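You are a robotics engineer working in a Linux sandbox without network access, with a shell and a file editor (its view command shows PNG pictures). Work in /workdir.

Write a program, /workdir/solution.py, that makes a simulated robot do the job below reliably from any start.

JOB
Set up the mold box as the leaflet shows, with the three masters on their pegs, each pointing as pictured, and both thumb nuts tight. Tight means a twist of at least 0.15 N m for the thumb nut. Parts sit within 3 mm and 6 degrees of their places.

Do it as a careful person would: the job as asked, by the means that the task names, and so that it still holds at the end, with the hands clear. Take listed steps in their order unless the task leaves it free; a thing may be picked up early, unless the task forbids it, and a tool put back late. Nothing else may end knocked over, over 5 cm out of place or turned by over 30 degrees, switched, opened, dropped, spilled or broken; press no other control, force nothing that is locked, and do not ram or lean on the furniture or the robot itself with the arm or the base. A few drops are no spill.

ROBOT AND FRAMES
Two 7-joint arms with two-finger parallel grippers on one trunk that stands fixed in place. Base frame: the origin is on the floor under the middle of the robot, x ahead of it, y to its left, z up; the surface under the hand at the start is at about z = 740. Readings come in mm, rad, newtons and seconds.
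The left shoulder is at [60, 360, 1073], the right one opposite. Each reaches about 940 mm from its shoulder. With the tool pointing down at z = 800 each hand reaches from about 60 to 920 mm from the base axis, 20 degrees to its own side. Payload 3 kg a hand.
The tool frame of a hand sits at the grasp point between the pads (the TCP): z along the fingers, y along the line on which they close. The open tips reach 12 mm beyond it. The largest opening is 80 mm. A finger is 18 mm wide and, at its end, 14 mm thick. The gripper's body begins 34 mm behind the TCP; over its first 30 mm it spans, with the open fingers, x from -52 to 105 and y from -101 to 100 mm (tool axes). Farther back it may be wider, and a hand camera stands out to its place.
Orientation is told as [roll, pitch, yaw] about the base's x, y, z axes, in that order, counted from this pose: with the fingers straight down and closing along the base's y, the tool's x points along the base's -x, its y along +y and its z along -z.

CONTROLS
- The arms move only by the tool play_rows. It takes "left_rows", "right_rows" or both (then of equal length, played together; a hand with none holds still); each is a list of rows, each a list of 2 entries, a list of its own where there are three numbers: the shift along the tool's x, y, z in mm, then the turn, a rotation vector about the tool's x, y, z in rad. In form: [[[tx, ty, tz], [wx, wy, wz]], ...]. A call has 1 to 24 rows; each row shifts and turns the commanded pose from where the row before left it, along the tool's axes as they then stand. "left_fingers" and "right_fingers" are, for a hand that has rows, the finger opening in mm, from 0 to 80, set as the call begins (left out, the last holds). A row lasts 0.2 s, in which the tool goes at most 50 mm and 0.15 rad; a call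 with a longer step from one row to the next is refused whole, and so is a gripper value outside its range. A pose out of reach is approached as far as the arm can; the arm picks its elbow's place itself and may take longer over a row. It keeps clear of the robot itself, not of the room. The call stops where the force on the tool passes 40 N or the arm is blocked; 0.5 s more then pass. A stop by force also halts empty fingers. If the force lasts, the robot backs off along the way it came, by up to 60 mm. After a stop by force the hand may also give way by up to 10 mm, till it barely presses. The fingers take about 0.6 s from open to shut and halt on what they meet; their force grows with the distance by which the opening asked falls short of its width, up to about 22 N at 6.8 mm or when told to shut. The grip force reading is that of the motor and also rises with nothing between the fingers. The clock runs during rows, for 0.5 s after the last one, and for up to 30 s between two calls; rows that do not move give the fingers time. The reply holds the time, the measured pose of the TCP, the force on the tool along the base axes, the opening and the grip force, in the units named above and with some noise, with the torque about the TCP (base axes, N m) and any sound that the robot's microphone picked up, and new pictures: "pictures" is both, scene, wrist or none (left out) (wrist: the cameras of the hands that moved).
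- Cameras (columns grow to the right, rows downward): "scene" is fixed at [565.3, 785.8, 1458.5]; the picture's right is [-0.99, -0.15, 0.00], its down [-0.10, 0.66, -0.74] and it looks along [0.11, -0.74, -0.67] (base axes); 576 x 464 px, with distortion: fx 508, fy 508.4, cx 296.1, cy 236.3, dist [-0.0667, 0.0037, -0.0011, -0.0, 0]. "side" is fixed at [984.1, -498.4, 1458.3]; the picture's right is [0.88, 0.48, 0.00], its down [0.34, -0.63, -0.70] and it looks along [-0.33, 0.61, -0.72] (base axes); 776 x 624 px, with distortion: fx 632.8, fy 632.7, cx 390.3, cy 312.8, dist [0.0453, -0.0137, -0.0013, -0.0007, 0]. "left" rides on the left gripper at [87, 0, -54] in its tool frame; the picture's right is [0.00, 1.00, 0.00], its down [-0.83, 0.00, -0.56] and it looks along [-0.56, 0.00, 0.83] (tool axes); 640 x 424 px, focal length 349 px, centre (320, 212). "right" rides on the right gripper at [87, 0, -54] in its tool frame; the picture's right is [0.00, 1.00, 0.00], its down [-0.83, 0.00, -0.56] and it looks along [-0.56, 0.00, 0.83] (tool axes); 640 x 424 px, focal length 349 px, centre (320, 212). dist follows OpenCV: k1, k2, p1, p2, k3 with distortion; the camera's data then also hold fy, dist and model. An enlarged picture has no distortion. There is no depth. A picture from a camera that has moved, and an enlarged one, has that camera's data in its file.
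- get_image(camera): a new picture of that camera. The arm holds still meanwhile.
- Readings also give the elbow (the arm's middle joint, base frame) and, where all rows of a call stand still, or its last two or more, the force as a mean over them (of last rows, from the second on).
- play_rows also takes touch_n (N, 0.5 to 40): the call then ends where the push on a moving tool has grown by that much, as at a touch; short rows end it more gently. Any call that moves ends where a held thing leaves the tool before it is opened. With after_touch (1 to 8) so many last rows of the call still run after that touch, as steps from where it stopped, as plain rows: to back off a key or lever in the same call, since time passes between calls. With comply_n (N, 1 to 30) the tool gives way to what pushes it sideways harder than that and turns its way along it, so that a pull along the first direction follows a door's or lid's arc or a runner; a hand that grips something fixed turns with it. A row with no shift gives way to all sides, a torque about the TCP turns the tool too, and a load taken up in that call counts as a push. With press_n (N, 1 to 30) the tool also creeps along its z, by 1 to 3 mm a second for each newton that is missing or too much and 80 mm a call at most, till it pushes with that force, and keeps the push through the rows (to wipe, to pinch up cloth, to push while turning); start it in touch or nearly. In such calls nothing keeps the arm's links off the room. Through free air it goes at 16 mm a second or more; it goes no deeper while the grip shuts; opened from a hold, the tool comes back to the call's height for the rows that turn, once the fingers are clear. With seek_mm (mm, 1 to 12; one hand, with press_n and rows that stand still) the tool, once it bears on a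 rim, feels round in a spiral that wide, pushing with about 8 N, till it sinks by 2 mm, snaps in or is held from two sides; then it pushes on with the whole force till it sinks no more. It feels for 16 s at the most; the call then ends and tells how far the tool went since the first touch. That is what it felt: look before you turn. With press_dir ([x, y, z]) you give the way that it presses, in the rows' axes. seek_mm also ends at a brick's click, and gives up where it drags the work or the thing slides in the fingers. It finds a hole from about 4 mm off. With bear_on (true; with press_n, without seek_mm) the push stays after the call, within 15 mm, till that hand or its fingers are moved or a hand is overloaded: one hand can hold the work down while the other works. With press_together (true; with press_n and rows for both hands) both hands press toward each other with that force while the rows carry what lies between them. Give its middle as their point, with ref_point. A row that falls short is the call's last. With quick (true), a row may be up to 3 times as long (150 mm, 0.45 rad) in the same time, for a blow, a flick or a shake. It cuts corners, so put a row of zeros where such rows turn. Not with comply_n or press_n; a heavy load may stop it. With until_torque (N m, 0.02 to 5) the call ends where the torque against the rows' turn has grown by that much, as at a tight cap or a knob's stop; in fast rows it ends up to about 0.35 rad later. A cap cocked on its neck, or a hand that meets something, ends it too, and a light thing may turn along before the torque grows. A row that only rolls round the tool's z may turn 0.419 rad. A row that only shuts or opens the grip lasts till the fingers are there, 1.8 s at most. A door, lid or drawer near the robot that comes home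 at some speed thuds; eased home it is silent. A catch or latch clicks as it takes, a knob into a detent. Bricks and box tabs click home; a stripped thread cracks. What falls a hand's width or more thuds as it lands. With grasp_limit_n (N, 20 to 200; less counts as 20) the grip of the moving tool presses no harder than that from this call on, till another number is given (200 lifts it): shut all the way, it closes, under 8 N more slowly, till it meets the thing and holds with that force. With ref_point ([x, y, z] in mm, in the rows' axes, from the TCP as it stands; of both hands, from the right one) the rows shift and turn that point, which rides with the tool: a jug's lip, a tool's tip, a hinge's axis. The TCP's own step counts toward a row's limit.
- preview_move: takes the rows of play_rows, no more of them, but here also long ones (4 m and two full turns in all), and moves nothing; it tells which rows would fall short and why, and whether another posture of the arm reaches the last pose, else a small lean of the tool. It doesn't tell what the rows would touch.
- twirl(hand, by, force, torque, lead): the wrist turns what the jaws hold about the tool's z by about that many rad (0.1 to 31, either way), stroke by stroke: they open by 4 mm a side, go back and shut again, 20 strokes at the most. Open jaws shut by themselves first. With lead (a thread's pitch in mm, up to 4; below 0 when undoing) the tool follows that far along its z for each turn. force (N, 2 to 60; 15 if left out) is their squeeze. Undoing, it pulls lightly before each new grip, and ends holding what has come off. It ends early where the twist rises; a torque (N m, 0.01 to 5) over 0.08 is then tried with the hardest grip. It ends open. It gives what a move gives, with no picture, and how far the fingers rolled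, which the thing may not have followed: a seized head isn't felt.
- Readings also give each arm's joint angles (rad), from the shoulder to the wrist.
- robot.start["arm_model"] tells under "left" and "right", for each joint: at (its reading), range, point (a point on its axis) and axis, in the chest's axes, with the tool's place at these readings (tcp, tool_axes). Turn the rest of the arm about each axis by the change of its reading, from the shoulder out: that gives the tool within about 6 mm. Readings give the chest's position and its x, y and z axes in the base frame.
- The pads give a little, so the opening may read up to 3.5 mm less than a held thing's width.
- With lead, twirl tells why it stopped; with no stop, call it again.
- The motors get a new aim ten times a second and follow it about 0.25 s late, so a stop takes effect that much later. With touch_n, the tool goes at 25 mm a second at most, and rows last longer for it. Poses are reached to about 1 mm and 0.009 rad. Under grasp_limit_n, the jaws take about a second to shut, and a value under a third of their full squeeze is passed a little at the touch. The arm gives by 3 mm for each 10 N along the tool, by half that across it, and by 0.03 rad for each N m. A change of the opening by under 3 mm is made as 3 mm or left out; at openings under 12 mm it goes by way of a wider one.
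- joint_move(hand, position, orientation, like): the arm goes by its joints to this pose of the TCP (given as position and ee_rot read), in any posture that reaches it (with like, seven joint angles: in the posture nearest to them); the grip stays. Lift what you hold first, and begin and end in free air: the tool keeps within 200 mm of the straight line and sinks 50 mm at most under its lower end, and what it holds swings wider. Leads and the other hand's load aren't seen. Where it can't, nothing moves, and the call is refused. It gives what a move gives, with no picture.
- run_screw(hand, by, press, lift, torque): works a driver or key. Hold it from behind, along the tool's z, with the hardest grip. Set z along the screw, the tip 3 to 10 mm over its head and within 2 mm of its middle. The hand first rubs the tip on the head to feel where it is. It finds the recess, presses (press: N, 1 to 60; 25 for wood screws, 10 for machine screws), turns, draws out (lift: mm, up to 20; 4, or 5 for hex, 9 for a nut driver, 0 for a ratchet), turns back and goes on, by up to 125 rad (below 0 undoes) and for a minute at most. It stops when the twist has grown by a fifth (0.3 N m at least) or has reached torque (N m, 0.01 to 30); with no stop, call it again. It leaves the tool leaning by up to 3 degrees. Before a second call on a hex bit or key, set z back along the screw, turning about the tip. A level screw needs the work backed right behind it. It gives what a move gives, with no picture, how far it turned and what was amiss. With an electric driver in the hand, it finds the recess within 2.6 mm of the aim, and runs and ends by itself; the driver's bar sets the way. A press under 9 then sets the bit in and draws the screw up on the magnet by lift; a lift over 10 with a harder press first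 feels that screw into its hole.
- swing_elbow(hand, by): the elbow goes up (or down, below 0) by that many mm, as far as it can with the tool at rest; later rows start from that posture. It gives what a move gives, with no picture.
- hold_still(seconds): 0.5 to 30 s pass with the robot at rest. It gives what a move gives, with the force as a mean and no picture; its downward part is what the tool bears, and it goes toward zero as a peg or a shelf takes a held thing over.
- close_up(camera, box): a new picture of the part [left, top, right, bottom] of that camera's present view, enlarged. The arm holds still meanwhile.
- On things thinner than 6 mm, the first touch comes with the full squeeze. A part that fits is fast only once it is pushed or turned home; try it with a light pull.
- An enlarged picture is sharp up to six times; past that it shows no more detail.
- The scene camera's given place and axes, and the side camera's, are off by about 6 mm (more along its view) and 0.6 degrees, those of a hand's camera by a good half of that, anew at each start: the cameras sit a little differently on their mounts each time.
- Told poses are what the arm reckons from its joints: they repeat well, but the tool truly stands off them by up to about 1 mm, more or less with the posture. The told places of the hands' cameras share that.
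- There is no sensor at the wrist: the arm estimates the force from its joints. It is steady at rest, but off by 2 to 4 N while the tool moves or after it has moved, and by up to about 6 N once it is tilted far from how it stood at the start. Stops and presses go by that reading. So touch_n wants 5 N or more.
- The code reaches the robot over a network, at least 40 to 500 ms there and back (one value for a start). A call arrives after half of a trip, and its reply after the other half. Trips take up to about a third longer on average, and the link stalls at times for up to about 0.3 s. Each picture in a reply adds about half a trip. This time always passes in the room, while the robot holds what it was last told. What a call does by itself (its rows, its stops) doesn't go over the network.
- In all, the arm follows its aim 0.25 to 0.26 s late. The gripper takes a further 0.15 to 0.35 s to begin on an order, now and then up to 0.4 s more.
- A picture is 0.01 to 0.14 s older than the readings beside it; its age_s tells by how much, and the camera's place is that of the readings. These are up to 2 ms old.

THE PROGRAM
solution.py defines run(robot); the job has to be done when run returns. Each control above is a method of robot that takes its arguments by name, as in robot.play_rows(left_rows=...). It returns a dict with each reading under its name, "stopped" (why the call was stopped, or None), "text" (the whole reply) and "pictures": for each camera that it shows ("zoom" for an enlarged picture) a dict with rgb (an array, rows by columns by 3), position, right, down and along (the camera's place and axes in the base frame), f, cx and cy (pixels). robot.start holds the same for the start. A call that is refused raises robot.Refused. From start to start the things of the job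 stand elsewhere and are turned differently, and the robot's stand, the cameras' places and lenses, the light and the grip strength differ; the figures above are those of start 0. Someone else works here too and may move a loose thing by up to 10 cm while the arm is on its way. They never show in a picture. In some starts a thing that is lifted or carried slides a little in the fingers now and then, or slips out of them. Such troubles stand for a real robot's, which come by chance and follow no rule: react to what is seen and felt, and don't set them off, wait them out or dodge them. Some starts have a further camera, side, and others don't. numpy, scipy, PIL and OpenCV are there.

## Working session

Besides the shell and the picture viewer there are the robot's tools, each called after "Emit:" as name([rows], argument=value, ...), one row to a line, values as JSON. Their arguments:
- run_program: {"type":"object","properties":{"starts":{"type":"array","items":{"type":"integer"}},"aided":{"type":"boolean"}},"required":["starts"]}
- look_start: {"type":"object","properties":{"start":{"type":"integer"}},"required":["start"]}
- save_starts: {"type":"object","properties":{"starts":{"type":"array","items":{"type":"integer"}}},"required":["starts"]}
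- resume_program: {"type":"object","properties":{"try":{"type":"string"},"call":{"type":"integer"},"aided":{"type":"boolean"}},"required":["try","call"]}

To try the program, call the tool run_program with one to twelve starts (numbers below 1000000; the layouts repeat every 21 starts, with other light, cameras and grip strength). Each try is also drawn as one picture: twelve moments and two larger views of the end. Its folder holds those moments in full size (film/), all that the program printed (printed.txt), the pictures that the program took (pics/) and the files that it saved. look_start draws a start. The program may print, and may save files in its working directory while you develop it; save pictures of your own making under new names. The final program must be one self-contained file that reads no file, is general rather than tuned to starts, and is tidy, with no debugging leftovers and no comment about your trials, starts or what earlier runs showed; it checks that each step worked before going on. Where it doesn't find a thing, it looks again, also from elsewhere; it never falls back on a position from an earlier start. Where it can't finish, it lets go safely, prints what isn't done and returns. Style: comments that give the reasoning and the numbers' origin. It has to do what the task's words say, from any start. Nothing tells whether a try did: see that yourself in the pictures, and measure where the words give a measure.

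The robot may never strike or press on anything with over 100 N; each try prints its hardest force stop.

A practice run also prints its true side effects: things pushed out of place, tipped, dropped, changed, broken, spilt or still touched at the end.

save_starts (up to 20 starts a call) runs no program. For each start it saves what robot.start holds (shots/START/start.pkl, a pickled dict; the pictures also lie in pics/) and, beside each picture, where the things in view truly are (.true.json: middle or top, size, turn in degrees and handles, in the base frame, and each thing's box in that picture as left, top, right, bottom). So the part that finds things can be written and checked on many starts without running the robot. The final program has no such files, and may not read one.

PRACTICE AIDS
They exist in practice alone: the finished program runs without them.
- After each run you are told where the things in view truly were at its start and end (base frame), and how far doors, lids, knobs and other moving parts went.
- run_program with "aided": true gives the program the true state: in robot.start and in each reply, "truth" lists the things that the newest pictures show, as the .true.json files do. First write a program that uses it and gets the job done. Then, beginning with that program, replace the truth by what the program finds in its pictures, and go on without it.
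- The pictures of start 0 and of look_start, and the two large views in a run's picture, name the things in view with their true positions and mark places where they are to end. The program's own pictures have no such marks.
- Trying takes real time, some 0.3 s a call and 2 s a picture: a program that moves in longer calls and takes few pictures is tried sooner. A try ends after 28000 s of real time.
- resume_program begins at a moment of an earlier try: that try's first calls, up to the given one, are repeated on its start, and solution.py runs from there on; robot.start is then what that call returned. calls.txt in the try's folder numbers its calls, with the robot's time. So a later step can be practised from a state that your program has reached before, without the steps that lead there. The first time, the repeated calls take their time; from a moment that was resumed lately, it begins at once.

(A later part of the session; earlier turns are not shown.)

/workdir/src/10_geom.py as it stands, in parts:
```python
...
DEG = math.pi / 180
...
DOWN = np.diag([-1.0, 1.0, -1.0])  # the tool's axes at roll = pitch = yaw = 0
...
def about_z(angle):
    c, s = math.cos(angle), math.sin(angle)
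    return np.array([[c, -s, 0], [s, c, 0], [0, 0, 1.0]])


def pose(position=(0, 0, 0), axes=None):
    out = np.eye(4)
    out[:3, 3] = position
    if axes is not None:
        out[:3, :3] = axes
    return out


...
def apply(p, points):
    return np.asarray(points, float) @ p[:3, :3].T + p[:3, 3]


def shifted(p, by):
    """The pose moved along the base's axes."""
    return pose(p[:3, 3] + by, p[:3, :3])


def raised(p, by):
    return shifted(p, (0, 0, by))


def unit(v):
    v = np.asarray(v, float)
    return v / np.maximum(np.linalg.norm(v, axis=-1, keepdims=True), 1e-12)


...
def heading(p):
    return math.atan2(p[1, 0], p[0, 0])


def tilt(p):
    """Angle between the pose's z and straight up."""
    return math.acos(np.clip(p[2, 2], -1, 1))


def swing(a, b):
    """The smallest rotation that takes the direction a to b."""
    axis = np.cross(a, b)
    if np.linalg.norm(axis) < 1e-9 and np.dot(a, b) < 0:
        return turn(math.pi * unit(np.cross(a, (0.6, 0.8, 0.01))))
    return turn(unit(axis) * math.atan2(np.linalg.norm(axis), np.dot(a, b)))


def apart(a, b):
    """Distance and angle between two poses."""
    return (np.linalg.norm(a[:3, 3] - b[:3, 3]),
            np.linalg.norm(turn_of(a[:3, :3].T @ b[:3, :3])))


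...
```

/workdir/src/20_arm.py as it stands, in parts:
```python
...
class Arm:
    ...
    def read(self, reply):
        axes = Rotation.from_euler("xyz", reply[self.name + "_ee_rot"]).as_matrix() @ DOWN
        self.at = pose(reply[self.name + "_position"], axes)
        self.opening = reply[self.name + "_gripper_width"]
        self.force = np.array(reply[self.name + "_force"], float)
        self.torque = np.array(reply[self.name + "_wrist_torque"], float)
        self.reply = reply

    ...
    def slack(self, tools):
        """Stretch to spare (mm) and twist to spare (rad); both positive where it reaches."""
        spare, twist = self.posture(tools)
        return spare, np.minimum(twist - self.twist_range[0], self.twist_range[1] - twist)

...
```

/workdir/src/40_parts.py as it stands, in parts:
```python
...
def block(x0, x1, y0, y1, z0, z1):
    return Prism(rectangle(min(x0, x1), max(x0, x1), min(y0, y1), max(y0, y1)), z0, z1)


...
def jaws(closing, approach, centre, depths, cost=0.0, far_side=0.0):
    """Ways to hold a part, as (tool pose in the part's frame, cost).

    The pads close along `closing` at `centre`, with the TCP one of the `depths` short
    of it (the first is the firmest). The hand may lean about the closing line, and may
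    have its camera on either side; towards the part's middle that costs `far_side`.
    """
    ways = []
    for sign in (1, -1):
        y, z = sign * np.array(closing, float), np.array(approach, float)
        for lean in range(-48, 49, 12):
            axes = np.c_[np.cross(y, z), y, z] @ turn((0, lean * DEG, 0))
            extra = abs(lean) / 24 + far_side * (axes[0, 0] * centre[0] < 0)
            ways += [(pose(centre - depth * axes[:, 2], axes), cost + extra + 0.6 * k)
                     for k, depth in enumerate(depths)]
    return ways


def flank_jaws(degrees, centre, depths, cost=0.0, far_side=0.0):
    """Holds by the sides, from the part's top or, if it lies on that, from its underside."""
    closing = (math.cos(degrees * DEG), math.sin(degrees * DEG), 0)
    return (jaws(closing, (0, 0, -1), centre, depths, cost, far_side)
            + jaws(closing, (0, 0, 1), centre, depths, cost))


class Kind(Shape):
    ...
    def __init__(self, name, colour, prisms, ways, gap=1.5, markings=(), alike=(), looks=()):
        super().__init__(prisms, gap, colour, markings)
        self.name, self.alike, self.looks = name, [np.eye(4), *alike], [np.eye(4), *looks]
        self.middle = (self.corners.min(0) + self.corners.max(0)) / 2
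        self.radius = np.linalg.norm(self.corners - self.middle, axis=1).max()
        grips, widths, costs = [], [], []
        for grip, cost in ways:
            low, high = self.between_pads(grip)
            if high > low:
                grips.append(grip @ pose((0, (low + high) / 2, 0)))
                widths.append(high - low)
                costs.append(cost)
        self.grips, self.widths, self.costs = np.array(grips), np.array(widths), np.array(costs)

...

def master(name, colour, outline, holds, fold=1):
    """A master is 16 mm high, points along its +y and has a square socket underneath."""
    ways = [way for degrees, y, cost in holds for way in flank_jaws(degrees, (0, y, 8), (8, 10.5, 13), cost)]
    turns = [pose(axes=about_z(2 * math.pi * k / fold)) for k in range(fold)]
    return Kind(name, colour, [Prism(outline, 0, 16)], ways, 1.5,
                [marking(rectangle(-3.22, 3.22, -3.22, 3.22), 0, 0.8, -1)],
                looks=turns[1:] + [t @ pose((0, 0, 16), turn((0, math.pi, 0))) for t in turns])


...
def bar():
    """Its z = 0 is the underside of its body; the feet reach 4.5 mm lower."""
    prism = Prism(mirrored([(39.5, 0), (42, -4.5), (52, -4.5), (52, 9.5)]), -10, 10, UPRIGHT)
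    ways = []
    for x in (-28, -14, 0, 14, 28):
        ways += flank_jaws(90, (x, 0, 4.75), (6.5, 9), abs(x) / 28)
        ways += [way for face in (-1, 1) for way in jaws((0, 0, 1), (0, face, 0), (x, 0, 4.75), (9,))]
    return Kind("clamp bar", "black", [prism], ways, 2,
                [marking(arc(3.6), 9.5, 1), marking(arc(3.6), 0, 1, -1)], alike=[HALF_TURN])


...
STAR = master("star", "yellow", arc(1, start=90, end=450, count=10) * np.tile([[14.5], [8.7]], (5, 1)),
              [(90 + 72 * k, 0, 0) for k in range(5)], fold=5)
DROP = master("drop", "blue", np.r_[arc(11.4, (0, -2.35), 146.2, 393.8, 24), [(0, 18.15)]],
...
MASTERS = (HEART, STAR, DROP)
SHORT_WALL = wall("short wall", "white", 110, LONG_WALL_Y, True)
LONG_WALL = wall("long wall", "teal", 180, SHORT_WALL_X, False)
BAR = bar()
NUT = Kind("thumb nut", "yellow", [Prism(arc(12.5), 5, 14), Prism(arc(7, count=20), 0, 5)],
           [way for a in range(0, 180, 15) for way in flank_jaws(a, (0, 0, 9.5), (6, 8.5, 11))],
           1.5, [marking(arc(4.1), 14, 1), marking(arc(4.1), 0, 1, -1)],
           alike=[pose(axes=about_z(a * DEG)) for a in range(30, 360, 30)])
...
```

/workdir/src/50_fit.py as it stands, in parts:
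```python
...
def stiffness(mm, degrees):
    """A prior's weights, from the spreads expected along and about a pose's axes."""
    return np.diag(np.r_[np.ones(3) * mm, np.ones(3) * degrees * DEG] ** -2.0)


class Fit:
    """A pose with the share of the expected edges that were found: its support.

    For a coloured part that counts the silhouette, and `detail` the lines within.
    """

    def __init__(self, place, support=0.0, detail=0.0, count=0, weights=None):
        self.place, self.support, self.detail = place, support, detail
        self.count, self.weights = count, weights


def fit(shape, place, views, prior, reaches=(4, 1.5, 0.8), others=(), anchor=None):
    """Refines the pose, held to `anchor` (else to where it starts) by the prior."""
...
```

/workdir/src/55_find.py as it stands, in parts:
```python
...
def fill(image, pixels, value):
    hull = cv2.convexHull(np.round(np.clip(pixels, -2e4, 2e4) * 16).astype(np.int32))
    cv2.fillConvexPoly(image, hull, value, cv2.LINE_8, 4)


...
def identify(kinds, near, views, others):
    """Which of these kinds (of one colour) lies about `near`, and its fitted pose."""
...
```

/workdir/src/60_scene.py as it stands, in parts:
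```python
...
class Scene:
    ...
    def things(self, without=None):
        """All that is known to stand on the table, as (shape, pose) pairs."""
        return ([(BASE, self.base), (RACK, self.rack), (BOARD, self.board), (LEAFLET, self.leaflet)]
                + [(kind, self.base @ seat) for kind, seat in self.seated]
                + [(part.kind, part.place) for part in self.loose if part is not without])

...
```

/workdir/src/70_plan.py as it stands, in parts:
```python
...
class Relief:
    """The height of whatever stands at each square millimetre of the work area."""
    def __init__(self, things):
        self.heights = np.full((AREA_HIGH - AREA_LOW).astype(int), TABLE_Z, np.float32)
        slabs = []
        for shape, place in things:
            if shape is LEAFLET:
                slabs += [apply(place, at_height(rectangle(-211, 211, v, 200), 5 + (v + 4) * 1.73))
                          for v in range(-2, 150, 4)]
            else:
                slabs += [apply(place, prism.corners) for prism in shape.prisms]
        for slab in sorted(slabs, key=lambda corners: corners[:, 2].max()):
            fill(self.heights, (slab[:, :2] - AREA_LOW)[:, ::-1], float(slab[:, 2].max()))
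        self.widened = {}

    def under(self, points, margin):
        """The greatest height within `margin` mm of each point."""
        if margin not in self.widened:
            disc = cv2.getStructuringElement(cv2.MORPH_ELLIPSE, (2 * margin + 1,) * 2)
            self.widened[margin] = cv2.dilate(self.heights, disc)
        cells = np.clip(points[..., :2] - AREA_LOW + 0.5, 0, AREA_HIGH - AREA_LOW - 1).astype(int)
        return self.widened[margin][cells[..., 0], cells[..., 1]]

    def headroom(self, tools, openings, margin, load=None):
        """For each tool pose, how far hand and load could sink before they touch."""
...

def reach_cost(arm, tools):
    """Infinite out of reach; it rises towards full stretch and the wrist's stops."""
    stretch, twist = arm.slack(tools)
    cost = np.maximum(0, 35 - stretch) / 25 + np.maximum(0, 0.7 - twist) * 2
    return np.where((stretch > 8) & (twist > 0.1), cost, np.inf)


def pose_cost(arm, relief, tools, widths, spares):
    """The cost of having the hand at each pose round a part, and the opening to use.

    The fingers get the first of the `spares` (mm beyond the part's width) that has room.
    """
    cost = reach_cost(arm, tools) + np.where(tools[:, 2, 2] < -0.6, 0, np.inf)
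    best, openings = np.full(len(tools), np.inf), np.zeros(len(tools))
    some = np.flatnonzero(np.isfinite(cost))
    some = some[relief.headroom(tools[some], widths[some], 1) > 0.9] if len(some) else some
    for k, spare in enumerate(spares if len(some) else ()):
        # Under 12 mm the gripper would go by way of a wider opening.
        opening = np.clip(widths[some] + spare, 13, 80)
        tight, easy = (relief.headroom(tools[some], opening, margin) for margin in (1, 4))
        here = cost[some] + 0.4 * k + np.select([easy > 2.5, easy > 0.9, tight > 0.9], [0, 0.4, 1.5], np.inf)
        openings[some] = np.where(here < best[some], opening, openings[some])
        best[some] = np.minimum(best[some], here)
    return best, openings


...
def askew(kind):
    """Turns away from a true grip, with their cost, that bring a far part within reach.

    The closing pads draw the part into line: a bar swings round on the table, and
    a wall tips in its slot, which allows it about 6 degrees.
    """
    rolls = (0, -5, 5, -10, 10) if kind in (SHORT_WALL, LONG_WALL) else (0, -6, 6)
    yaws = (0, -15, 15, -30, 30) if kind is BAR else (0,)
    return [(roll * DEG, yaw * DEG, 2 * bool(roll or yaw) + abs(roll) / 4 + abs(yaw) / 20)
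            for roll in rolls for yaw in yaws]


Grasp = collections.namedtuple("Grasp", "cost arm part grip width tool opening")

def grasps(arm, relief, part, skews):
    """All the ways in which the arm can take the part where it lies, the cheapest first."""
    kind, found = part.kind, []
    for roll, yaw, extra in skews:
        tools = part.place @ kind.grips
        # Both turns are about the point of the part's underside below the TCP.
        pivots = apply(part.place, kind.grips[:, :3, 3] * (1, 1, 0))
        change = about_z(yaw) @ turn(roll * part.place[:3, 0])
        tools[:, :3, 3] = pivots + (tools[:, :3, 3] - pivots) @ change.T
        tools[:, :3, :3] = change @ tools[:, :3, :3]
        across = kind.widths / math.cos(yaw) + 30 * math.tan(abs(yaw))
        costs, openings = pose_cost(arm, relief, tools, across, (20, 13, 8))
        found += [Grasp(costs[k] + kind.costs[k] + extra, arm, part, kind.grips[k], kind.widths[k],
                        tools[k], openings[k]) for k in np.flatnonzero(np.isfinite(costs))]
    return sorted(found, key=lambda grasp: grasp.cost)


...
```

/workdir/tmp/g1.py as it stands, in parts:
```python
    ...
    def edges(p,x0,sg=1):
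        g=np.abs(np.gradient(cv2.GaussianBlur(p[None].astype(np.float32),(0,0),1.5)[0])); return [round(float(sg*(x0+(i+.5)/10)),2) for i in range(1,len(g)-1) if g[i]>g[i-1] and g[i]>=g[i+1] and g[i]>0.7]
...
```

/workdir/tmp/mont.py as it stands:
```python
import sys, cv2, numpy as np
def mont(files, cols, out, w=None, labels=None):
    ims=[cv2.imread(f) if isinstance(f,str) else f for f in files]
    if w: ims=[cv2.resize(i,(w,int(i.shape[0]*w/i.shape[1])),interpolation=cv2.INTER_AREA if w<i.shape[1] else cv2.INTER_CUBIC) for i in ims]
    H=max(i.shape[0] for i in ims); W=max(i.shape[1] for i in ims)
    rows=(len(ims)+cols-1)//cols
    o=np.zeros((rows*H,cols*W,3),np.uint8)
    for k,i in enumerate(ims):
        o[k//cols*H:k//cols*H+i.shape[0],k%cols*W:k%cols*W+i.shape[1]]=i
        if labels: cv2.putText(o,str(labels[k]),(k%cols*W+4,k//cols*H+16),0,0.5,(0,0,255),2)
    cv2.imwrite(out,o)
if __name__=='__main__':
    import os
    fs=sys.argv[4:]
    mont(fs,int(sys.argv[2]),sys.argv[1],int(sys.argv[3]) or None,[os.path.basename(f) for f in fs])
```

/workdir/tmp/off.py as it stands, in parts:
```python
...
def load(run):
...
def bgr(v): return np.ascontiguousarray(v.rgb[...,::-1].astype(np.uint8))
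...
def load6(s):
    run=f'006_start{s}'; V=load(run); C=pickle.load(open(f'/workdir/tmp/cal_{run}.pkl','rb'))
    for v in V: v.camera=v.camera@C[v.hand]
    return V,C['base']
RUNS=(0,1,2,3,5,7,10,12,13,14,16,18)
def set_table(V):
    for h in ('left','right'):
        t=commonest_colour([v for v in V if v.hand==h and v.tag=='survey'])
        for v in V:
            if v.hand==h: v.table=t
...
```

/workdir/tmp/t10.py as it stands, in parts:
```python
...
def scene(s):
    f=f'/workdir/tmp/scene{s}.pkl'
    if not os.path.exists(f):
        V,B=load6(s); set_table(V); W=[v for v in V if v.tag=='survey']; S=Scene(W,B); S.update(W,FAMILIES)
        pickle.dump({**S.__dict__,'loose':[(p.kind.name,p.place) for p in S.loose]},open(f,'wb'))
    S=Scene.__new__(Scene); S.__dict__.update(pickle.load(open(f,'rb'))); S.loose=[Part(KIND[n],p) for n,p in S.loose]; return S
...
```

View /workdir/start0/pics/000_scene.png

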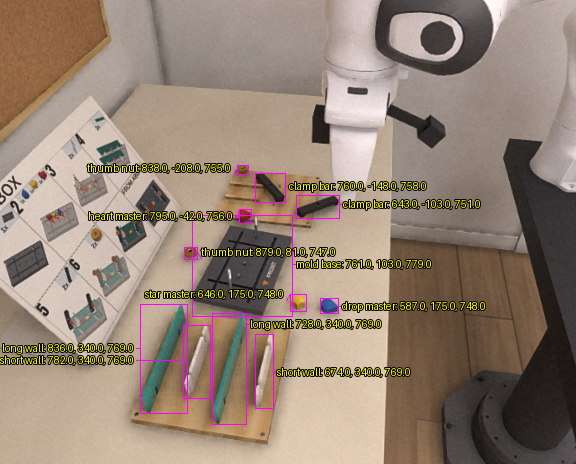

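```bash
cd /workdir; export OMP_NUM_THREADS=1 OPENBLAS_NUM_THREADS=1; cat > tmp/t11.py <<'E'
exec(open('/workdir/tmp/off.py').read())
V,B=load6(0)
z=[v for v in V if v.tag=='leafz'][0]
cv2.imwrite('/workdir/tmp/m1.png',bgr(z)); print(z.rgb.shape)
import json
for s in range(21):
    t=json.load(open(glob.glob(f'/workdir/shots/{s}/pics/000_scene.true.json')[0]))
    T=t if isinstance(t,list) else t.get('things',t)
    if s==0: print(T[0])
    print(s,'; '.join(f"{u['name'].split()[0 if 'master' in u['name'] or 'wall' in u['name'] else -1]} {u['centre'][0]:.0f},{u['centre'][1]:.0f},{u['centre'][2]:.0f}"+(f" y{u['yaw']:.0f}" if 'nut' not in u['name'] and 'wall' not in u['name'] else '')+(f" t{u['tilt']:.0f}" if u.get('tilt') else '') for u in T if 'leaf' not in u['name']))
E
python tmp/t11.py
```

```text
(424, 640, 3)
{'name': 'mold base', 'centre': [761.0, 103.0, 779.0], 'size': [204.0, 136.0, 79.0], 'yaw': -96.0, 'tilt': 0, 'foot_top_z': [740.0, 819.0], 'box': [192, 215, 292, 316]}
0 base 761,103,779 y-96; heart 795,-42,756 y-73; star 646,175,748 y4; drop 587,175,748 y78; short 674,340,769; long 728,340,769; bar 760,-148,758 y-51 t18; short 782,340,769; long 836,340,769; bar 643,-103,751 y-137 t5; nut 838,-208,755; nut 879,81,747
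1 base 608,104,779 y142; heart 480,-87,748 y144; star 812,20,748 y123; drop 771,-261,748 y-61; short 624,340,769; long 678,340,769; bar 752,-164,759 y38 t5; short 732,340,769; long 786,340,769; bar 603,-238,750 y-67 t18; nut 660,-127,755; nut 606,-74,755
2 base 742,201,779 y104; heart 889,-55,748 y-6; star 563,251,748 y146; drop 590,94,748 y50; short 674,440,769; long 728,440,769; bar 714,-144,747 y-14; short 782,440,769; long 836,440,769; bar 900,195,747 y90; nut 528,-14,747; nut 724,-28,755
3 base 643,49,779 y6; heart 546,-238,748 y-67; star 640,-300,748 y20; drop 700,-83,754 y-149 t24; short 624,290,769; long 678,290,769; bar 664,-147,758 y169 t16; short 732,290,769; long 786,290,769; bar 815,-274,750 y-164 t17; nut 509,-177,747; nut 856,-218,747
4 base 772,129,779 y-5; heart 723,-62,756 y0; star 771,18,748 y-114; drop 747,-274,748 y87; short 674,340,769; long 728,340,769; bar 736,-141,755 y-122; short 782,340,769; long 836,340,769; bar 596,-173,747 y42; nut 577,19,747; nut 646,-24,747
5 base 831,151,779 y-76; heart 652,131,748 y-68; star 588,140,748 y83; drop 863,-156,756 y-64; short 724,390,769; long 778,390,769; bar 802,-206,751 y-77 t5; short 832,390,769; long 886,390,769; bar 722,-228,747 y-65; nut 685,206,747; nut 620,-52,747
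6 base 638,187,779 y173; heart 823,-184,748 y32; star 814,172,748 y-38; drop 627,-246,748 y-139; short 624,390,769; long 678,390,769; bar 774,-35,758 y144 t4; short 732,390,769; long 786,390,769; bar 546,26,747 y143; nut 673,-89,755; nut 591,-154,748 t12
7 base 752,104,779 y83; heart 715,-44,756 y-58; star 527,47,748 y21; drop 640,-132,752 y147 t31; short 674,340,769; long 728,340,769; bar 593,-222,747 y104; short 782,340,769; long 836,340,769; bar 688,-274,747 y-118; nut 636,-4,747; nut 697,-137,755
8 base 633,127,779 y-38; heart 884,-133,748 y-169; star 626,-82,756 y123; drop 474,54,748 y115; short 624,390,769; long 678,390,769; bar 564,-199,747 y-121; short 732,390,769; long 786,390,769; bar 670,-175,751 y-118 t5; nut 680,-86,755; nut 833,51,747
9 base 735,210,779 y101; heart 799,52,756 y22; star 565,208,748 y-23; drop 561,126,748 y-153; short 674,440,769; long 728,440,769; bar 730,-181,747 y0; short 782,440,769; long 836,440,769; bar 870,-111,751 y134 t5; nut 716,17,755; nut 743,-138,747
10 base 562,49,779 y-63; heart 836,-1,748 y-43; star 726,-317,748 y69; drop 717,-251,756 y84; short 624,290,769; long 678,290,769; bar 570,-230,747 y-104; short 732,290,769; long 786,290,769; bar 751,-127,756 y81 t7; nut 686,-188,755; nut 801,98,747
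11 base 601,190,779 y60; heart 851,-146,748 y-78; star 730,-38,756 y-163; drop 544,-8,748 y-41; short 624,440,769; long 678,440,769; bar 831,187,747 y90; short 732,440,769; long 786,440,769; bar 753,-146,751 y54 t5; nut 812,89,747; nut 644,-52,755
12 base 741,210,779 y-85; heart 776,-130,752 y67 t28; star 555,107,748 y-56; drop 582,170,748 y53; short 624,440,769; long 678,440,769; bar 547,-131,747 y154; short 732,440,769; long 786,440,769; bar 531,27,747 y133; nut 812,64,750 t51; nut 870,-106,747
13 base 785,21,779 y173; heart 623,-259,748 y-161; star 567,-208,748 y110; drop 692,-136,756 y-100; short 674,290,769; long 728,290,769; bar 586,-104,747 y-142; short 782,290,769; long 836,290,769; bar 892,-240,747 y89; nut 715,-202,755; nut 600,112,747
14 base 529,310,779 y-91; heart 578,-74,753 y85 t90; star 664,197,748 y170; drop 714,-215,748 y56; short 624,390,769; long 678,390,769; bar 749,64,747 y74; short 732,390,769; long 786,390,769; bar 579,68,747 y-10; nut 826,-160,747; nut 544,-60,747
15 base 700,63,779 y-84; heart 695,-94,756 y-96; star 848,-310,748 y106; drop 492,-146,748 y6; short 624,290,769; long 678,290,769; bar 553,35,747 y156; short 732,290,769; long 786,290,769; bar 780,-142,758 y81 t4; nut 848,16,747; nut 711,-204,755
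16 base 590,180,779 y-13; heart 767,57,756 y-116; star 871,-51,748 y48; drop 818,0,753 y179 t30; short 624,440,769; long 678,440,769; bar 563,-4,747 y95; short 732,440,769; long 786,440,769; bar 677,-143,751 y47 t5; nut 705,-24,755; nut 766,108,747
17 base 747,86,779 y167; heart 524,-3,748 y-15; star 627,-202,756 y-40; drop 552,-226,748 y-48; short 624,340,769; long 678,340,769; bar 796,-56,752 y-26 t4; short 732,340,769; long 786,340,769; bar 691,-150,758 y-90 t3; nut 695,-273,747; nut 635,-122,755
18 base 738,11,779 y116; heart 714,-190,756 y96; star 501,-164,748 y10; drop 744,-316,756 y-113; short 624,240,769; long 678,240,769; bar 528,-243,747 y-2; short 732,240,769; long 786,240,769; bar 530,-61,747 y48; nut 620,-406,747; nut 855,-266,747
19 base 618,199,779 y-171; heart 525,-102,748 y124; star 532,314,748 y-10; drop 526,7,748 y139; short 624,440,769; long 678,440,769; bar 701,-161,751 y51 t5; short 732,440,769; long 786,440,769; bar 793,201,747 y-78; nut 772,110,747; nut 719,34,755
20 base 692,104,779 y-107; heart 484,-88,748 y-170; star 833,149,748 y-169; drop 840,27,748 y158; short 624,340,769; long 678,340,769; bar 593,-194,751 y68 t5; short 732,340,769; long 786,340,769; bar 685,-110,758 y-106 t3; nut 754,-124,755; nut 509,137,747
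```

View /workdir/tmp/m1.png

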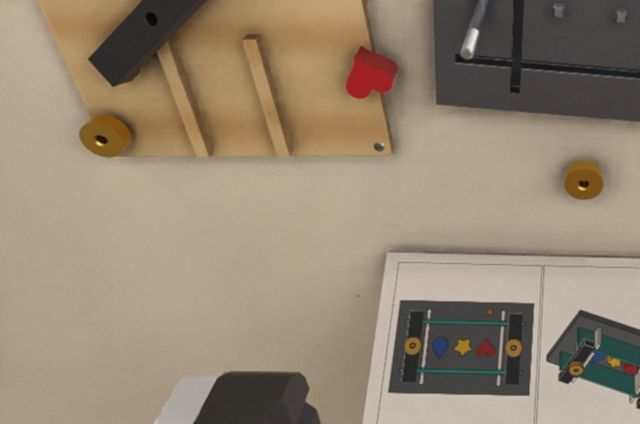

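```bash
cd /workdir; export OMP_NUM_THREADS=1 OPENBLAS_NUM_THREADS=1; grep -n -i -B3 -A22 "under" tmp/e1.py | head -70; cat > tmp/t12.py <<'E'
__name__='x'
exec(open('/workdir/tmp/t10.py').read())
print([a.twist_range for a in arms])
ims=[]
for s in (0,2,3,12,13,14,16,10):
    S=scene(s); R=Relief(S.things()); h=np.clip((R.heights-740)*4,0,255).astype(np.uint8)
    im=cv2.applyColorMap(h,cv2.COLORMAP_TURBO)[60:640,200:1200]; im=np.ascontiguousarray(im[::-1,::-1])
    ims.append(im)
mont(ims,2,'/workdir/tmp/m1.png',700,[0,2,3,12,13,14,16,10])
E
python tmp/t12.py
```

```text
import 1.222463846206665 {'heart': 432, 'star': 540, 'drop': 432, 'short wall': 576, 'long wall': 720, 'clamp bar': 540, 'thumb nut': 1296} 715
[[-3.64774, 2.07694], [-2.07694, 3.64774]]
```

View /workdir/tmp/m1.png

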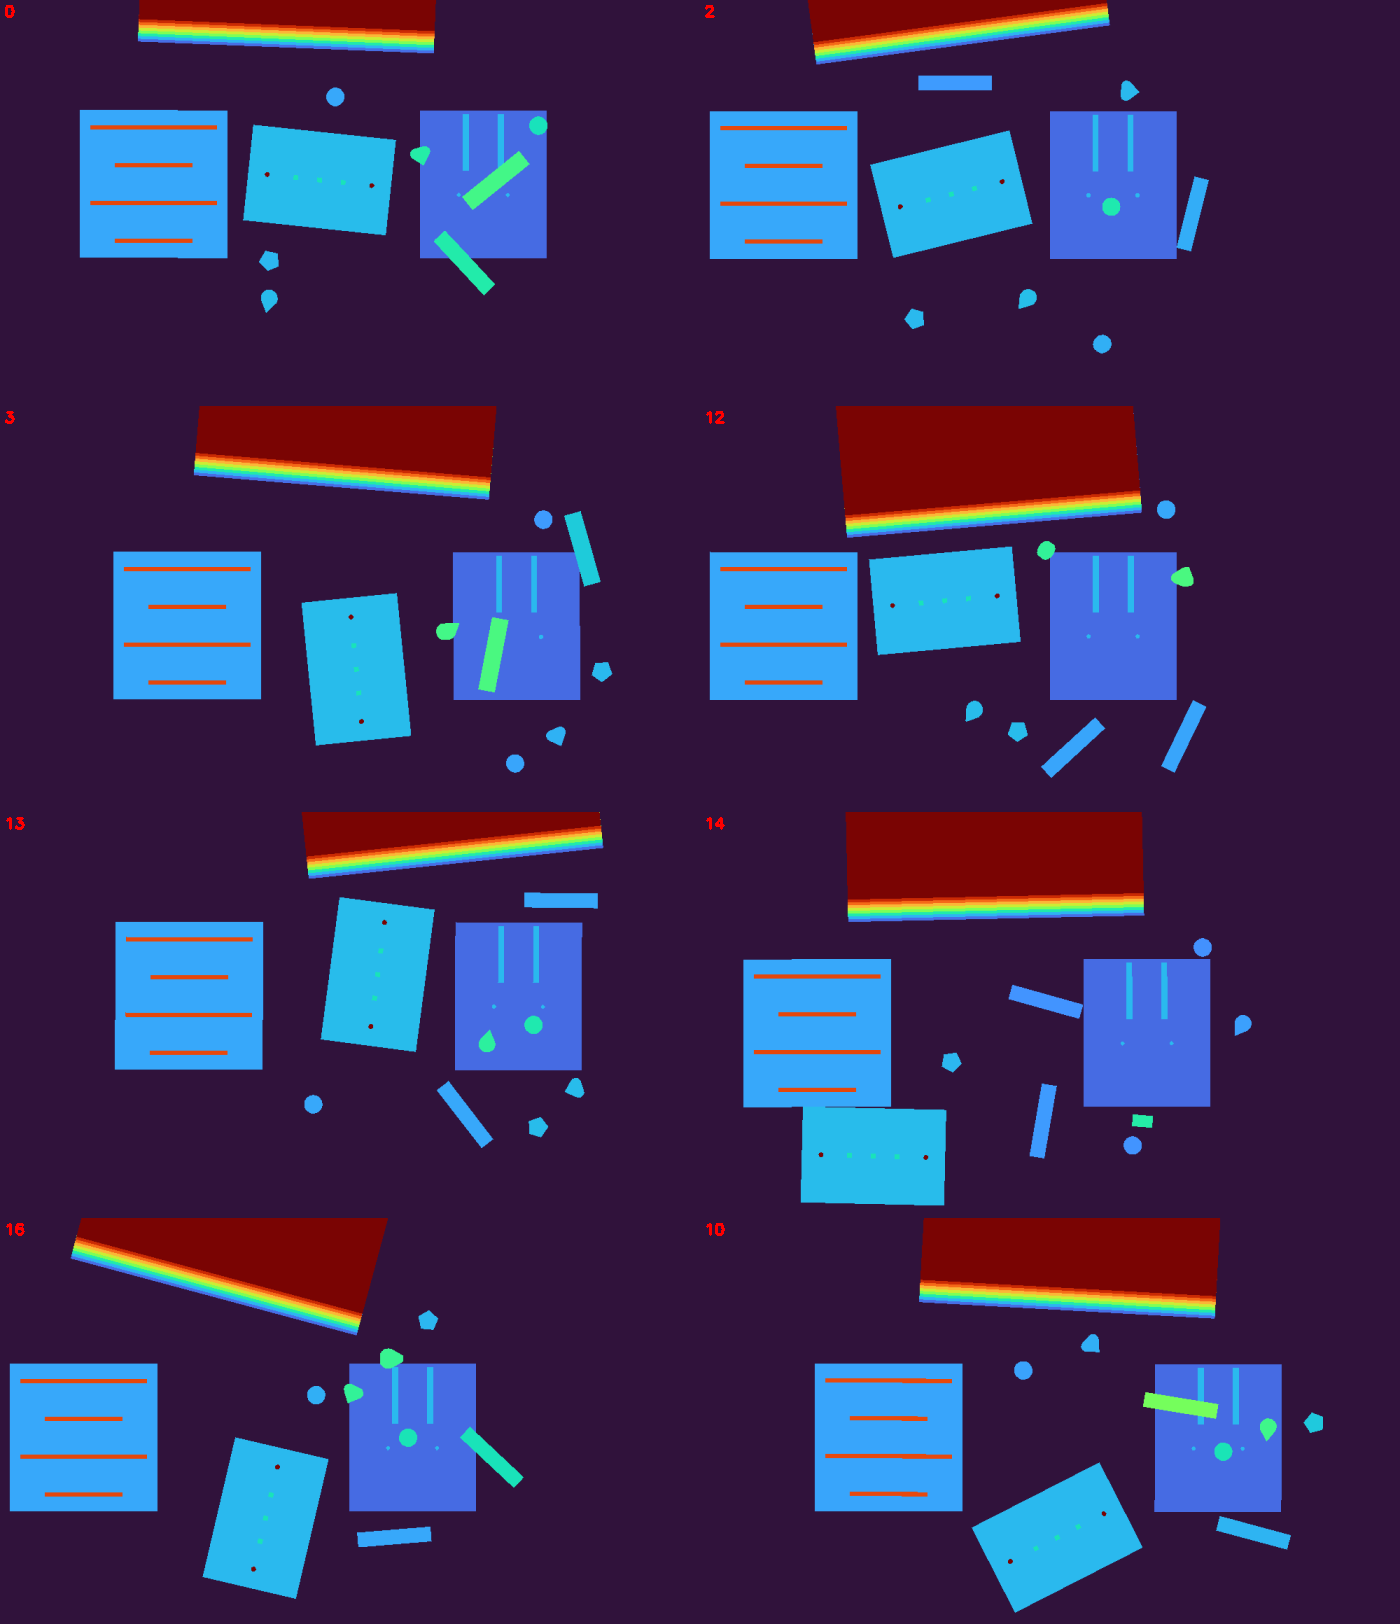

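```bash
cd /workdir; cat tmp/e1.py | tail -60; cat runs/005_start16/calls.txt | head -5; python - <<'E'
import json,glob
for s in range(21,40):
    t=json.load(open(f'/workdir/shots/{s}/pics/000_scene.true.json')); T=t if isinstance(t,list) else t.get('things',t)
    print(s,[ (u['centre'],u['yaw']) for u in T if 'base' in u['name']],end='; ')
E
```

```text
def run(robot):
    T=robot.start['truth']; things={}
    for t in T: things.setdefault(t['name'],[]).append(t)
    L=Arm(robot,'left'); R=Arm(robot,'right')
    print(tool_axes(0,0.3)@[87,0,-54])
    def go(a,*g,**k):
        s=a.move(*g,**k); q=a.reply[a.name+'_joint angles']
        print(a.name,s,np.round(apart(a.at,g[-1]),3),'pred',np.round(a.posture(a.at),2),'q',q)
    R.move(pose((380,-380,1070),tool_axes(0)))
    # fingers against the bare table
    go(L,pose((600,560,900),tool_axes(0)))
    for w in (80,40,10):
        L.set_fingers(w); keep(f'fing{w}',L.picture())
        if w==10: keep('fingz',L.close_up([240,300,400,406]))
        if w==80: keep('fingz',L.close_up([40,300,227,424]))
    L.set_fingers(80)
    b=things['mold base'][0]; c=np.array([*b['centre'][:2],752.]); a=np.radians(b['yaw'])
    go(L,pose((600,200,1000),tool_axes(0)))
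    for yaw,lean,d in ((0,0,230),(-80,0,230),(-170,0,230),(70,0,230),(0,0.5,230),(0,0.3,170)):
        go(L,looking(c,d,tool_axes(yaw*DEG,lean))); keep('base',L.picture(),truth=b)
        keep('basez',L.close_up([160,106,480,318]),truth=b)
    for name,loc in (('peg',(33,0,3)),('stud',(78,0,55)),('cross',(55,-37,0)),('front',(-25,-52,0))):
        p=c+about_z(a)@loc
        for lean in (0.55,-0.2):
            go(L,looking(p,170,tool_axes(0,lean))); keep(name,L.close_up([266,177,373,247]),truth=b)
    for n in ('short wall','long wall'):
        t=things[n][0]
        go(L,looking(t['centre'],230,tool_axes(0,-0.15))); keep(n,L.picture(),truth=t); keep(n,L.close_up([160,106,480,318]),truth=t)
    for n in ('heart master','star master','drop master','thumb nut','clamp bar'):
        for t in things[n]:
            if t['tilt'] or np.hypot(t['centre'][0]-60,t['centre'][1]-360)>800: continue
            for yaw,lean in ((0,0.55),(0,0),(-100,0)):
                go(L,looking(t['centre'],190,tool_axes(yaw*DEG,lean)))
                keep(n,L.close_up([266,177,373,247] if 'bar' not in n else [160,106,480,318]),truth=t)
            break
    # the left hand, seen by the right camera
    for yaw in (0,-90,-45):
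        go(L,pose((560,120,1000),tool_axes(yaw*DEG)),fingers=30)
        go(R,pose((500,-250,1050),tool_axes(90*DEG)))
        go(R,looking((560,120,1040),330,tool_axes(90*DEG,-0.9)))
        keep('hand',R.picture(),other=L.at); keep('hand',R.close_up([160,106,480,318]),other=L.at)
1 1.7 s play_rows
2 4.0 s play_rows
3 5.4 s play_rows
4 5.6 s get_image
5 5.9 s close_up
21 [([761.0, 103.0, 779.0], -96.0)]; 22 [([608.0, 104.0, 779.0], 142.0)]; 23 [([742.0, 201.0, 779.0], 104.0)]; 24 [([643.0, 49.0, 779.0], 6.0)]; 25 [([772.0, 129.0, 779.0], -5.0)]; 26 [([831.0, 151.0, 779.0], -76.0)]; 27 [([638.0, 187.0, 779.0], 173.0)]; 28 [([752.0, 104.0, 779.0], 83.0)]; 29 [([633.0, 127.0, 779.0], -38.0)]; 30 [([735.0, 210.0, 779.0], 101.0)]; 31 [([562.0, 50.0, 779.0], -63.0)]; 32 [([601.0, 190.0, 779.0], 60.0)]; 33 [([741.0, 210.0, 779.0], -85.0)]; 34 [([785.0, 21.0, 779.0], 173.0)]; 35 [([529.0, 310.0, 779.0], -91.0)]; 36 [([700.0, 63.0, 779.0], -84.0)]; 37 [([590.0, 180.0, 779.0], -13.0)]; 38 [([747.0, 86.0, 779.0], 167.0)]; 39 [([738.0, 11.0, 779.0], 116.0)]; 
```

```bash
cd /workdir; export OMP_NUM_THREADS=1 OPENBLAS_NUM_THREADS=1; python - <<'E'
import re
p='src/40_parts.py'; s=open(p).read()
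s=s.replace('''        for lean in range(-48, 49, 12):
            axes''','''        for lean in range(-90, 90, 6):
            axes''')
old=s[s.index("        grips, widths, costs = [], [], []\n"):s.index("def master(")]
new='''        self.points = np.r_[self.edges[:, :3], self.corners].astype(np.float32)
        grips, costs = (np.array(column) for column in zip(*ways))
        # The pads (18 mm wide, from 6 mm behind the TCP to 11 beyond) meet the part here.
        x, y, z = np.moveaxis((self.points - grips[:, None, :3, 3]) @ grips[:, :3, :3], -1, 0)
        between = (np.abs(x) < 9) & (z > -6) & (z < 11)
        low, high = np.where(between, y, 99).min(1), np.where(between, y, -99).max(1)
        grips[:, :3, 3] += grips[:, :3, 1] * ((low + high) / 2)[:, None]
        self.grips, self.widths, self.costs = (a[high > low] for a in (grips, high - low, costs))


'''
s=s.replace(old,new)
s=s.replace('''def master(name, colour, outline, holds, fold=1):''','''def master(name, colour, outline, holds, depths=(8, 10.5, 13), fold=1):''')
s=s.replace("flank_jaws(degrees, (0, y, 8), (8, 10.5, 13), cost)]","flank_jaws(degrees, (0, y, 8), depths, cost)]")
s=s.replace("[(90 + 72 * k, 0, 0) for k in range(5)], fold=5)","[(90 + 72 * k, 0, 0) for k in range(5)], (11.5, 13.5), fold=5)")
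s=s.replace("(x, 0, 4.75), (6.5, 9), abs(x) / 28)","(x, 0, 4.75), (6.5, 9, 12), abs(x) / 28)")
open(p,'w').write(s)

p='src/50_fit.py'; s=open(p).read()
s=s.replace('''class Fit:
''','''def carried_over(prior, place):
    """A prior in one frame's axes, for a thing that has this pose in that frame."""
    axes = place[:3, :3]
    change = np.block([[axes, np.cross(place[:3, 3], axes.T).T], [np.zeros((3, 3)), axes]])
    return change.T @ prior @ change


class Fit:
''')
open(p,'w').write(s)

p='src/70_plan.py'; s=open(p).read()
s=s.replace('''                slabs += [apply(place, prism.corners) for prism in shape.prisms]
        for slab in sorted(slabs, key=lambda corners: corners[:, 2].max()):
            fill(self.heights, (slab[:, :2] - AREA_LOW)[:, ::-1], float(slab[:, 2].max()))
''','''                slabs += [apply(place, prism.corners) for prism in shape.prisms]
        layers = [(slab[:, 2].max(), slab) for slab in slabs]
        for shape, place in things:
            if isinstance(shape, Kind):
                # A part may lie aslant, so it is drawn as contours 2 mm apart.
                points = apply(place, shape.points)
                layers += [(z, points[points[:, 2] > z - 2.1])
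                           for z in np.arange(points[:, 2].max(), points[:, 2].min(), -2)]
        for z, points in sorted(layers, key=lambda layer: layer[0]):
            fill(self.heights, (points[:, :2] - AREA_LOW)[:, ::-1], float(z))
''').replace('''            else:
                slabs += [apply(place, prism''','''            elif not isinstance(shape, Kind):
                slabs += [apply(place, prism''')
s=s.replace('''def reach_cost(arm, tools):''','''def at_rest(kind, place, views, others):
    """The fitted pose made to agree with what the part lies on.

    Nearly level over one flat top, it lies flat on that; else it at least touches."""
    relief = Relief(others)
    axis = np.argmax(np.abs(place[2, :3]))
    up = place[:3, axis] * np.sign(place[2, axis])
    middle = apply(place, kind.middle)
    flat = pose(middle, swing(up, (0, 0, 1))) @ shifted(place, -middle)
    points = apply(flat, kind.points)
    ground = relief.under(points, 0)
    if kind in (SHORT_WALL, LONG_WALL) and axis == 2:
        return place  # upright, it is in a slot
    if up[2] > math.cos(14 * DEG) and np.ptp(ground) < 1 and (axis == 2 or kind not in MASTERS + (NUT,)):
        flat = raised(flat, ground.max() - points[:, 2].min())
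        level = carried_over(stiffness((3, 3, 0.3), (0.05, 0.05, 8)), pose(axes=flat[:3, :3]))
        return fit(kind, flat, views, level, (2, 1), others).place
    points = apply(place, kind.points)
    sunk = np.sort(relief.under(points, 0) - points[:, 2])[-len(points) // 10]
    return raised(place, np.clip(sunk, 0, 3))


def reach_cost(arm, tools):''')
old=s[s.index("    some = some[relief.headroom(tools[some], widths[some], 1) > 0.9]"):s.index("        openings[some] = np.where")]
new='''    some = some[relief.headroom(tools[some], widths[some], 1) > -0.5] if len(some) else some
    for k, spare in enumerate(spares if len(some) else ()):
        # Under 12 mm the gripper would go by way of a wider opening.
        opening = np.clip(widths[some] + spare, 13, 80)
        tight, easy = (relief.headroom(tools[some], opening, margin) for margin in (1, 4))
        # The arm yields 3 mm to 10 N, so half a millimetre too deep is only a light touch.
        here = cost[some] + 0.4 * k + np.select([easy > 2.5, easy > 0.9, tight > 0.9, tight > -0.5],
                                                [0, 0.4, 1.5, 3], np.inf)
'''
s=s.replace(old,new)
old=s[s.index("    rolls = (0, -5, 5, -10, 10)"):s.index("Grasp = collections")]
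new='''    rolls = (0, -5, 5, -10, 10) if kind in (SHORT_WALL, LONG_WALL) else (0, -7, 7, -15, 15)
    yaws = (0, -15, 15, -30, 30) if kind is BAR else (0,)
    return [(roll * DEG, yaw * DEG, 1.5 * bool(roll or yaw) + abs(roll) / 8 + abs(yaw) / 20)
            for roll in rolls for yaw in yaws]


'''
s=s.replace(old,new)
old=s[s.index("        # Both turns are about the point"):s.index("        across = kind.widths")]
new='''        # A wall tips about its foot, another part about the middle of the fingertips.
        pivots = apply(part.place, kind.grips[:, :3, 3] * (1, 1, 0)) if in_slot else tools[:, :3] @ (0, 0, 9, 1)
        rolls = Rotation.from_rotvec(roll * unit(np.cross(tools[:, :3, 1], (0, 0, 1)))).as_matrix()
        changes = about_z(yaw) @ rolls
        tools[:, :3, 3] = pivots + np.einsum("kij,kj->ki", changes, tools[:, :3, 3] - pivots)
        tools[:, :3, :3] = changes @ tools[:, :3, :3]
'''
s=s.replace(old,new)
s=s.replace('''    kind, found = part.kind, []
''','''    kind, found = part.kind, []
    in_slot = kind in (SHORT_WALL, LONG_WALL) and tilt(part.place) < 20 * DEG
''')
open(p,'w').write(s)
E
cat > tmp/t13.py <<'E'
__name__='x'
exec(open('/workdir/tmp/t10.py').read())
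for s in RUNS:
    S=scene(s); V,B=load6(s); set_table(V); out=[]; t0=time.time()
    for p in S.loose[4:]:
        C=[v for v in V if v.tag=='close' and np.linalg.norm(np.array(v.truth['centre'])-p.middle)<12]
        k,r=identify((p.kind,),p.middle,C,S.things(p))
        if r.place is not None: p.place=at_rest(p.kind,r.place,C,S.things(p))
    pickle.dump({**S.__dict__,'loose':[(p.kind.name,p.place) for p in S.loose]},open(f'/workdir/tmp/scene{s}.pkl','wb'))
    print(s,time.time()-t0,[f'{tilt(p.place)/DEG:.0f}' for p in S.loose[4:]])
E
python tmp/t13.py; python tmp/t10.py
```

```text
import 2.17829966545105 {'heart': 1440, 'star': 1200, 'drop': 1440, 'short wall': 1824, 'long wall': 2100, 'clamp bar': 2388, 'thumb nut': 4320} 715
0 4.741031646728516 ['1', '0', '0', '0', '0', '5', '18']
1 3.670743465423584 ['0', '0', '0', '0', '0', '19', '5']
2 3.6783456802368164 ['0', '0', '0', '0', '0', '0', '0']
3 5.709289312362671 ['0', '23', '0', '0', '0', '16', '18']
5 3.420073986053467 ['0', '0', '0', '0', '0', '0', '5']
7 3.204906463623047 ['1', '31', '0', '0', '0', '0', '0']
10 3.9697179794311523 ['0', '0', '0', '0', '0', '0', '8']
12 4.028635263442993 ['28', '0', '0', '52', '0', '0', '0']
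13 5.043274402618408 ['0', '0', '0', '0', '0', '0', '0']
14 3.1397271156311035 ['94', '0', '0', '0', '0', '0', '0']
16 3.0314409732818604 ['1', '32', '0', '0', '0', '0', '6']
18 4.1183977127075195 ['0', '1', '0', '0', '0', '0', '0']
import 1.8556239604949951 {'heart': 1440, 'star': 1200, 'drop': 1440, 'short wall': 1824, 'long wall': 2100, 'clamp bar': 2388, 'thumb nut': 4320} 715
0 1.6s heart [795. -42.] t1: 79 r c1.5 lean12 tcpz16 w25 op45; thumb nut [879.  81.] t0: 15 l c3.2 lean30 tcpz17 w25 op45; clamp bar [ 761. -149.] t18: 113 r c2.6 lean0 tcpz17 w20 op40;
1 2.9s star [813.  21.] t0: 73 l c1.0 lean18 tcpz19 w26 op46; clamp bar [ 603. -238.] t19: 71 r c2.0 lean0 tcpz17 w20 op33;
2 3.0s ASKEW heart [889. -55.] t0: 0 NONE; clamp bar [ 714. -144.] t0: 48 r c1.6 lean0 tcpz17 w20 op40; ASKEW clamp bar [900. 195.] t0: 4 l c10.8 lean30 tcpz15 w20 op53;
3 2.1s thumb nut [ 856. -217.] t0: 98 r c1.3 lean18 tcpz15 w25 op45; clamp bar [ 664. -146.] t16: 214 r c1.2 lean0 tcpz17 w20 op40; clamp bar [ 815. -272.] t18: 38 r c2.1 lean0 tcpz17 w20 op40;
5 2.6s ASKEW long wall [885. 391.] t0: 118 l c3.5 lean0 tcpz46 w5 op25; drop [ 862. -157.] t0: 69 r c1.5 lean18 tcpz16 w23 op43;
7 2.8s drop [ 641. -133.] t31: 198 l c1.6 lean24 tcpz18 w23 op43;
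10 1.7s heart [837.  -1.] t0: 31 l c2.6 lean24 tcpz18 w25 op45; clamp bar [ 570. -230.] t0: 242 r c1.4 lean0 tcpz11 w20 op33;
12 2.0s heart [ 776. -130.] t28: 109 r c1.4 lean6 tcpz21 w25 op45; ASKEW thumb nut [812.  63.] t52: 35 l c7.4 lean72 tcpz13 w25 op45; thumb nut [ 870. -106.] t0: 51 r c2.6 lean30 tcpz17 w25 op45;
13 3.1s ASKEW clamp bar [ 892. -241.] t0: 22 r c7.8 lean6 tcpz17 w20 op33;
14 2.4s heart [579. -73.] t94: 116 l c4.0 lean120 tcpz1 w28 op48;
16 2.0s drop [819.  -0.] t32: 18 l c5.0 lean60 tcpz12 w32 op52; star [872. -51.] t0: 7 r c2.2 lean30 tcpz18 w26 op46;
18 2.2s
```

```bash
cd /workdir; export OMP_NUM_THREADS=1 OPENBLAS_NUM_THREADS=1; cat > tmp/t14.py <<'E'
__name__='x'
exec(open('/workdir/tmp/t10.py').read())
S=scene(2); p=[p for p in S.loose if p.kind is HEART][0]; R=Relief(S.things(p)); a=arms[1]
T=p.place@HEART.grips; st,tw=a.slack(T); ok=np.flatnonzero((st>0)&(tw>0)&(T[:,2,2]<-.6)&(HEART.grips[:,2,3]>17))
for k in ok[:40]:
    pts=apply(T[k],HAND+HAND_SIDES[:,None]*np.array([0,20,0])); g=pts[:,2]-R.under(pts,1)
    print(f"st{st[k]:.0f} tw{tw[k]:.2f} lean{math.degrees(math.acos(-T[k,2,2])):.0f} yaw{math.degrees(heading(T[k]@pose(axes=DOWN))):.0f} head{g.min():.1f}",HAND[g.argmin()])
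print(p.place)
E
python tmp/t14.py
```

```text
import 1.768449306488037 {'heart': 1440, 'star': 1200, 'drop': 1440, 'short wall': 1824, 'long wall': 2100, 'clamp bar': 2388, 'thumb nut': 4320} 715
st3 tw1.63 lean42 yaw174 head0.3 [-52.     11.333 -45.   ]
st3 tw0.95 lean42 yaw-6 head-29.0 [110. -15. -47.]
st5 tw2.67 lean42 yaw39 head-29.0 [110.   9. -47.]
st2 tw2.77 lean36 yaw39 head-16.1 [110.  15. -47.]
[[ -0.995  -0.099   0.    889.078]
 [  0.099  -0.995  -0.    -56.012]
 [  0.     -0.      1.    739.969]
 [  0.      0.      0.      1.   ]]
```

```bash
cd /workdir; export OMP_NUM_THREADS=1 OPENBLAS_NUM_THREADS=1; sed -i 's/    yaws = (0, -15, 15, -30, 30) if kind is BAR else (0,)/    yaws = (0, -15, 15, -30, 30) if kind is BAR else (0, -10, 10, -20, 20) if kind in MASTERS else (0,)/' src/70_plan.py; python tmp/t10.py | grep -E "^(2|13) "; cat runs/006_start0/log.txt | head; python - <<'E'
import pickle
s=pickle.load(open('/workdir/shots/0/start.pkl','rb'))
print(s.keys()); print(s['text'][:600]); print(s['arm_model']['left']['range'])
E
```

```text
2 3.1s ASKEW heart [889. -55.] t0: 2 r c8.7 lean42 tcpz18 w25 op57; clamp bar [ 714. -144.] t0: 48 r c1.6 lean0 tcpz17 w20 op40; ASKEW clamp bar [900. 195.] t0: 4 l c10.8 lean30 tcpz15 w20 op53;
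13 3.1s ASKEW clamp bar [ 892. -241.] t0: 22 r c7.8 lean6 tcpz17 w20 op33;
views done 87.7
drop master w 31.7 31.7 None (array([ 0. , -0.7,  0.2]), 0.0, 0)
     31.7 None (array([-0.4, -0.2,  0.1]), 0.0, 0)
    down None [ 0.5  1.5 -0.4] [ 0.4 -0.8  1.4]
short wall w 4.3 4.3 None (array([-0.2, -0.8,  0.9]), 0.0, 1)
     4.3 None (array([0.1, 0. , 0.5]), 0.0, 0)
    down None [ 0.5  1.  -0.6] [ 0.  -0.5  1.6]
long wall w 4.4 4.4 None (array([-0.1, -0.5,  0. ]), 0.0, 1)
     4.4 None (array([-0.5, -0.7, -0.4]), 0.0, 0)
    down None [ 0.6  0.7 -0.4] [-1.2 -0.6  1.2]
dict_keys(['stopped', 'text', 'clock', 'left_position', 'left_ee_rot', 'left_force', 'left_wrist_torque', 'left_gripper_width', 'left_grip_force', 'left_joint angles', 'left_elbow', 'right_position', 'right_ee_rot', 'right_force', 'right_wrist_torque', 'right_gripper_width', 'right_grip_force', 'right_joint angles', 'right_elbow', 'chest position', 'chest axes', 'pictures', 'arm_model'])
clock: 0.0
left_position: [570.5, 213.7, 1076.1]
left_ee_rot: [0.0, 0.0, 0.0]
left_force: [0.0, 0.0, 0.0]
left_wrist_torque: [0.0, 0.0, 0.0]
left_gripper_width: 80.0
left_grip_force: 0.0
left_joint angles: [0.195, -0.052, 0.082, 2.117, 0.003, 1.077, 0.276]
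left_elbow: [122.9, 341.1, 1393.0]
right_position: [499.8, -166.9, 1071.4]
right_ee_rot: [0.0, 0.0, 0.0]
right_force: [0.0, 0.0, 0.0]
right_wrist_torque: [0.0, 0.0, 0.0]
right_gripper_width: 80.0
right_grip_force: 0.0
right_joint angles: [0.307, -0.199, 0.103, 2.293, 0.023, 1.047, 0.396]
right_elbow: [74.2, -347.0, 1398.8]
chest position: [-
[[-2.86234, 2.86234], [-1.72788, 1.72788], [-2.86234, 2.86234], [0.10472, 3.03687], [-2.86234, 2.86234], [-0.57596, 3.12414], [-3.64774, 2.07694]]
```

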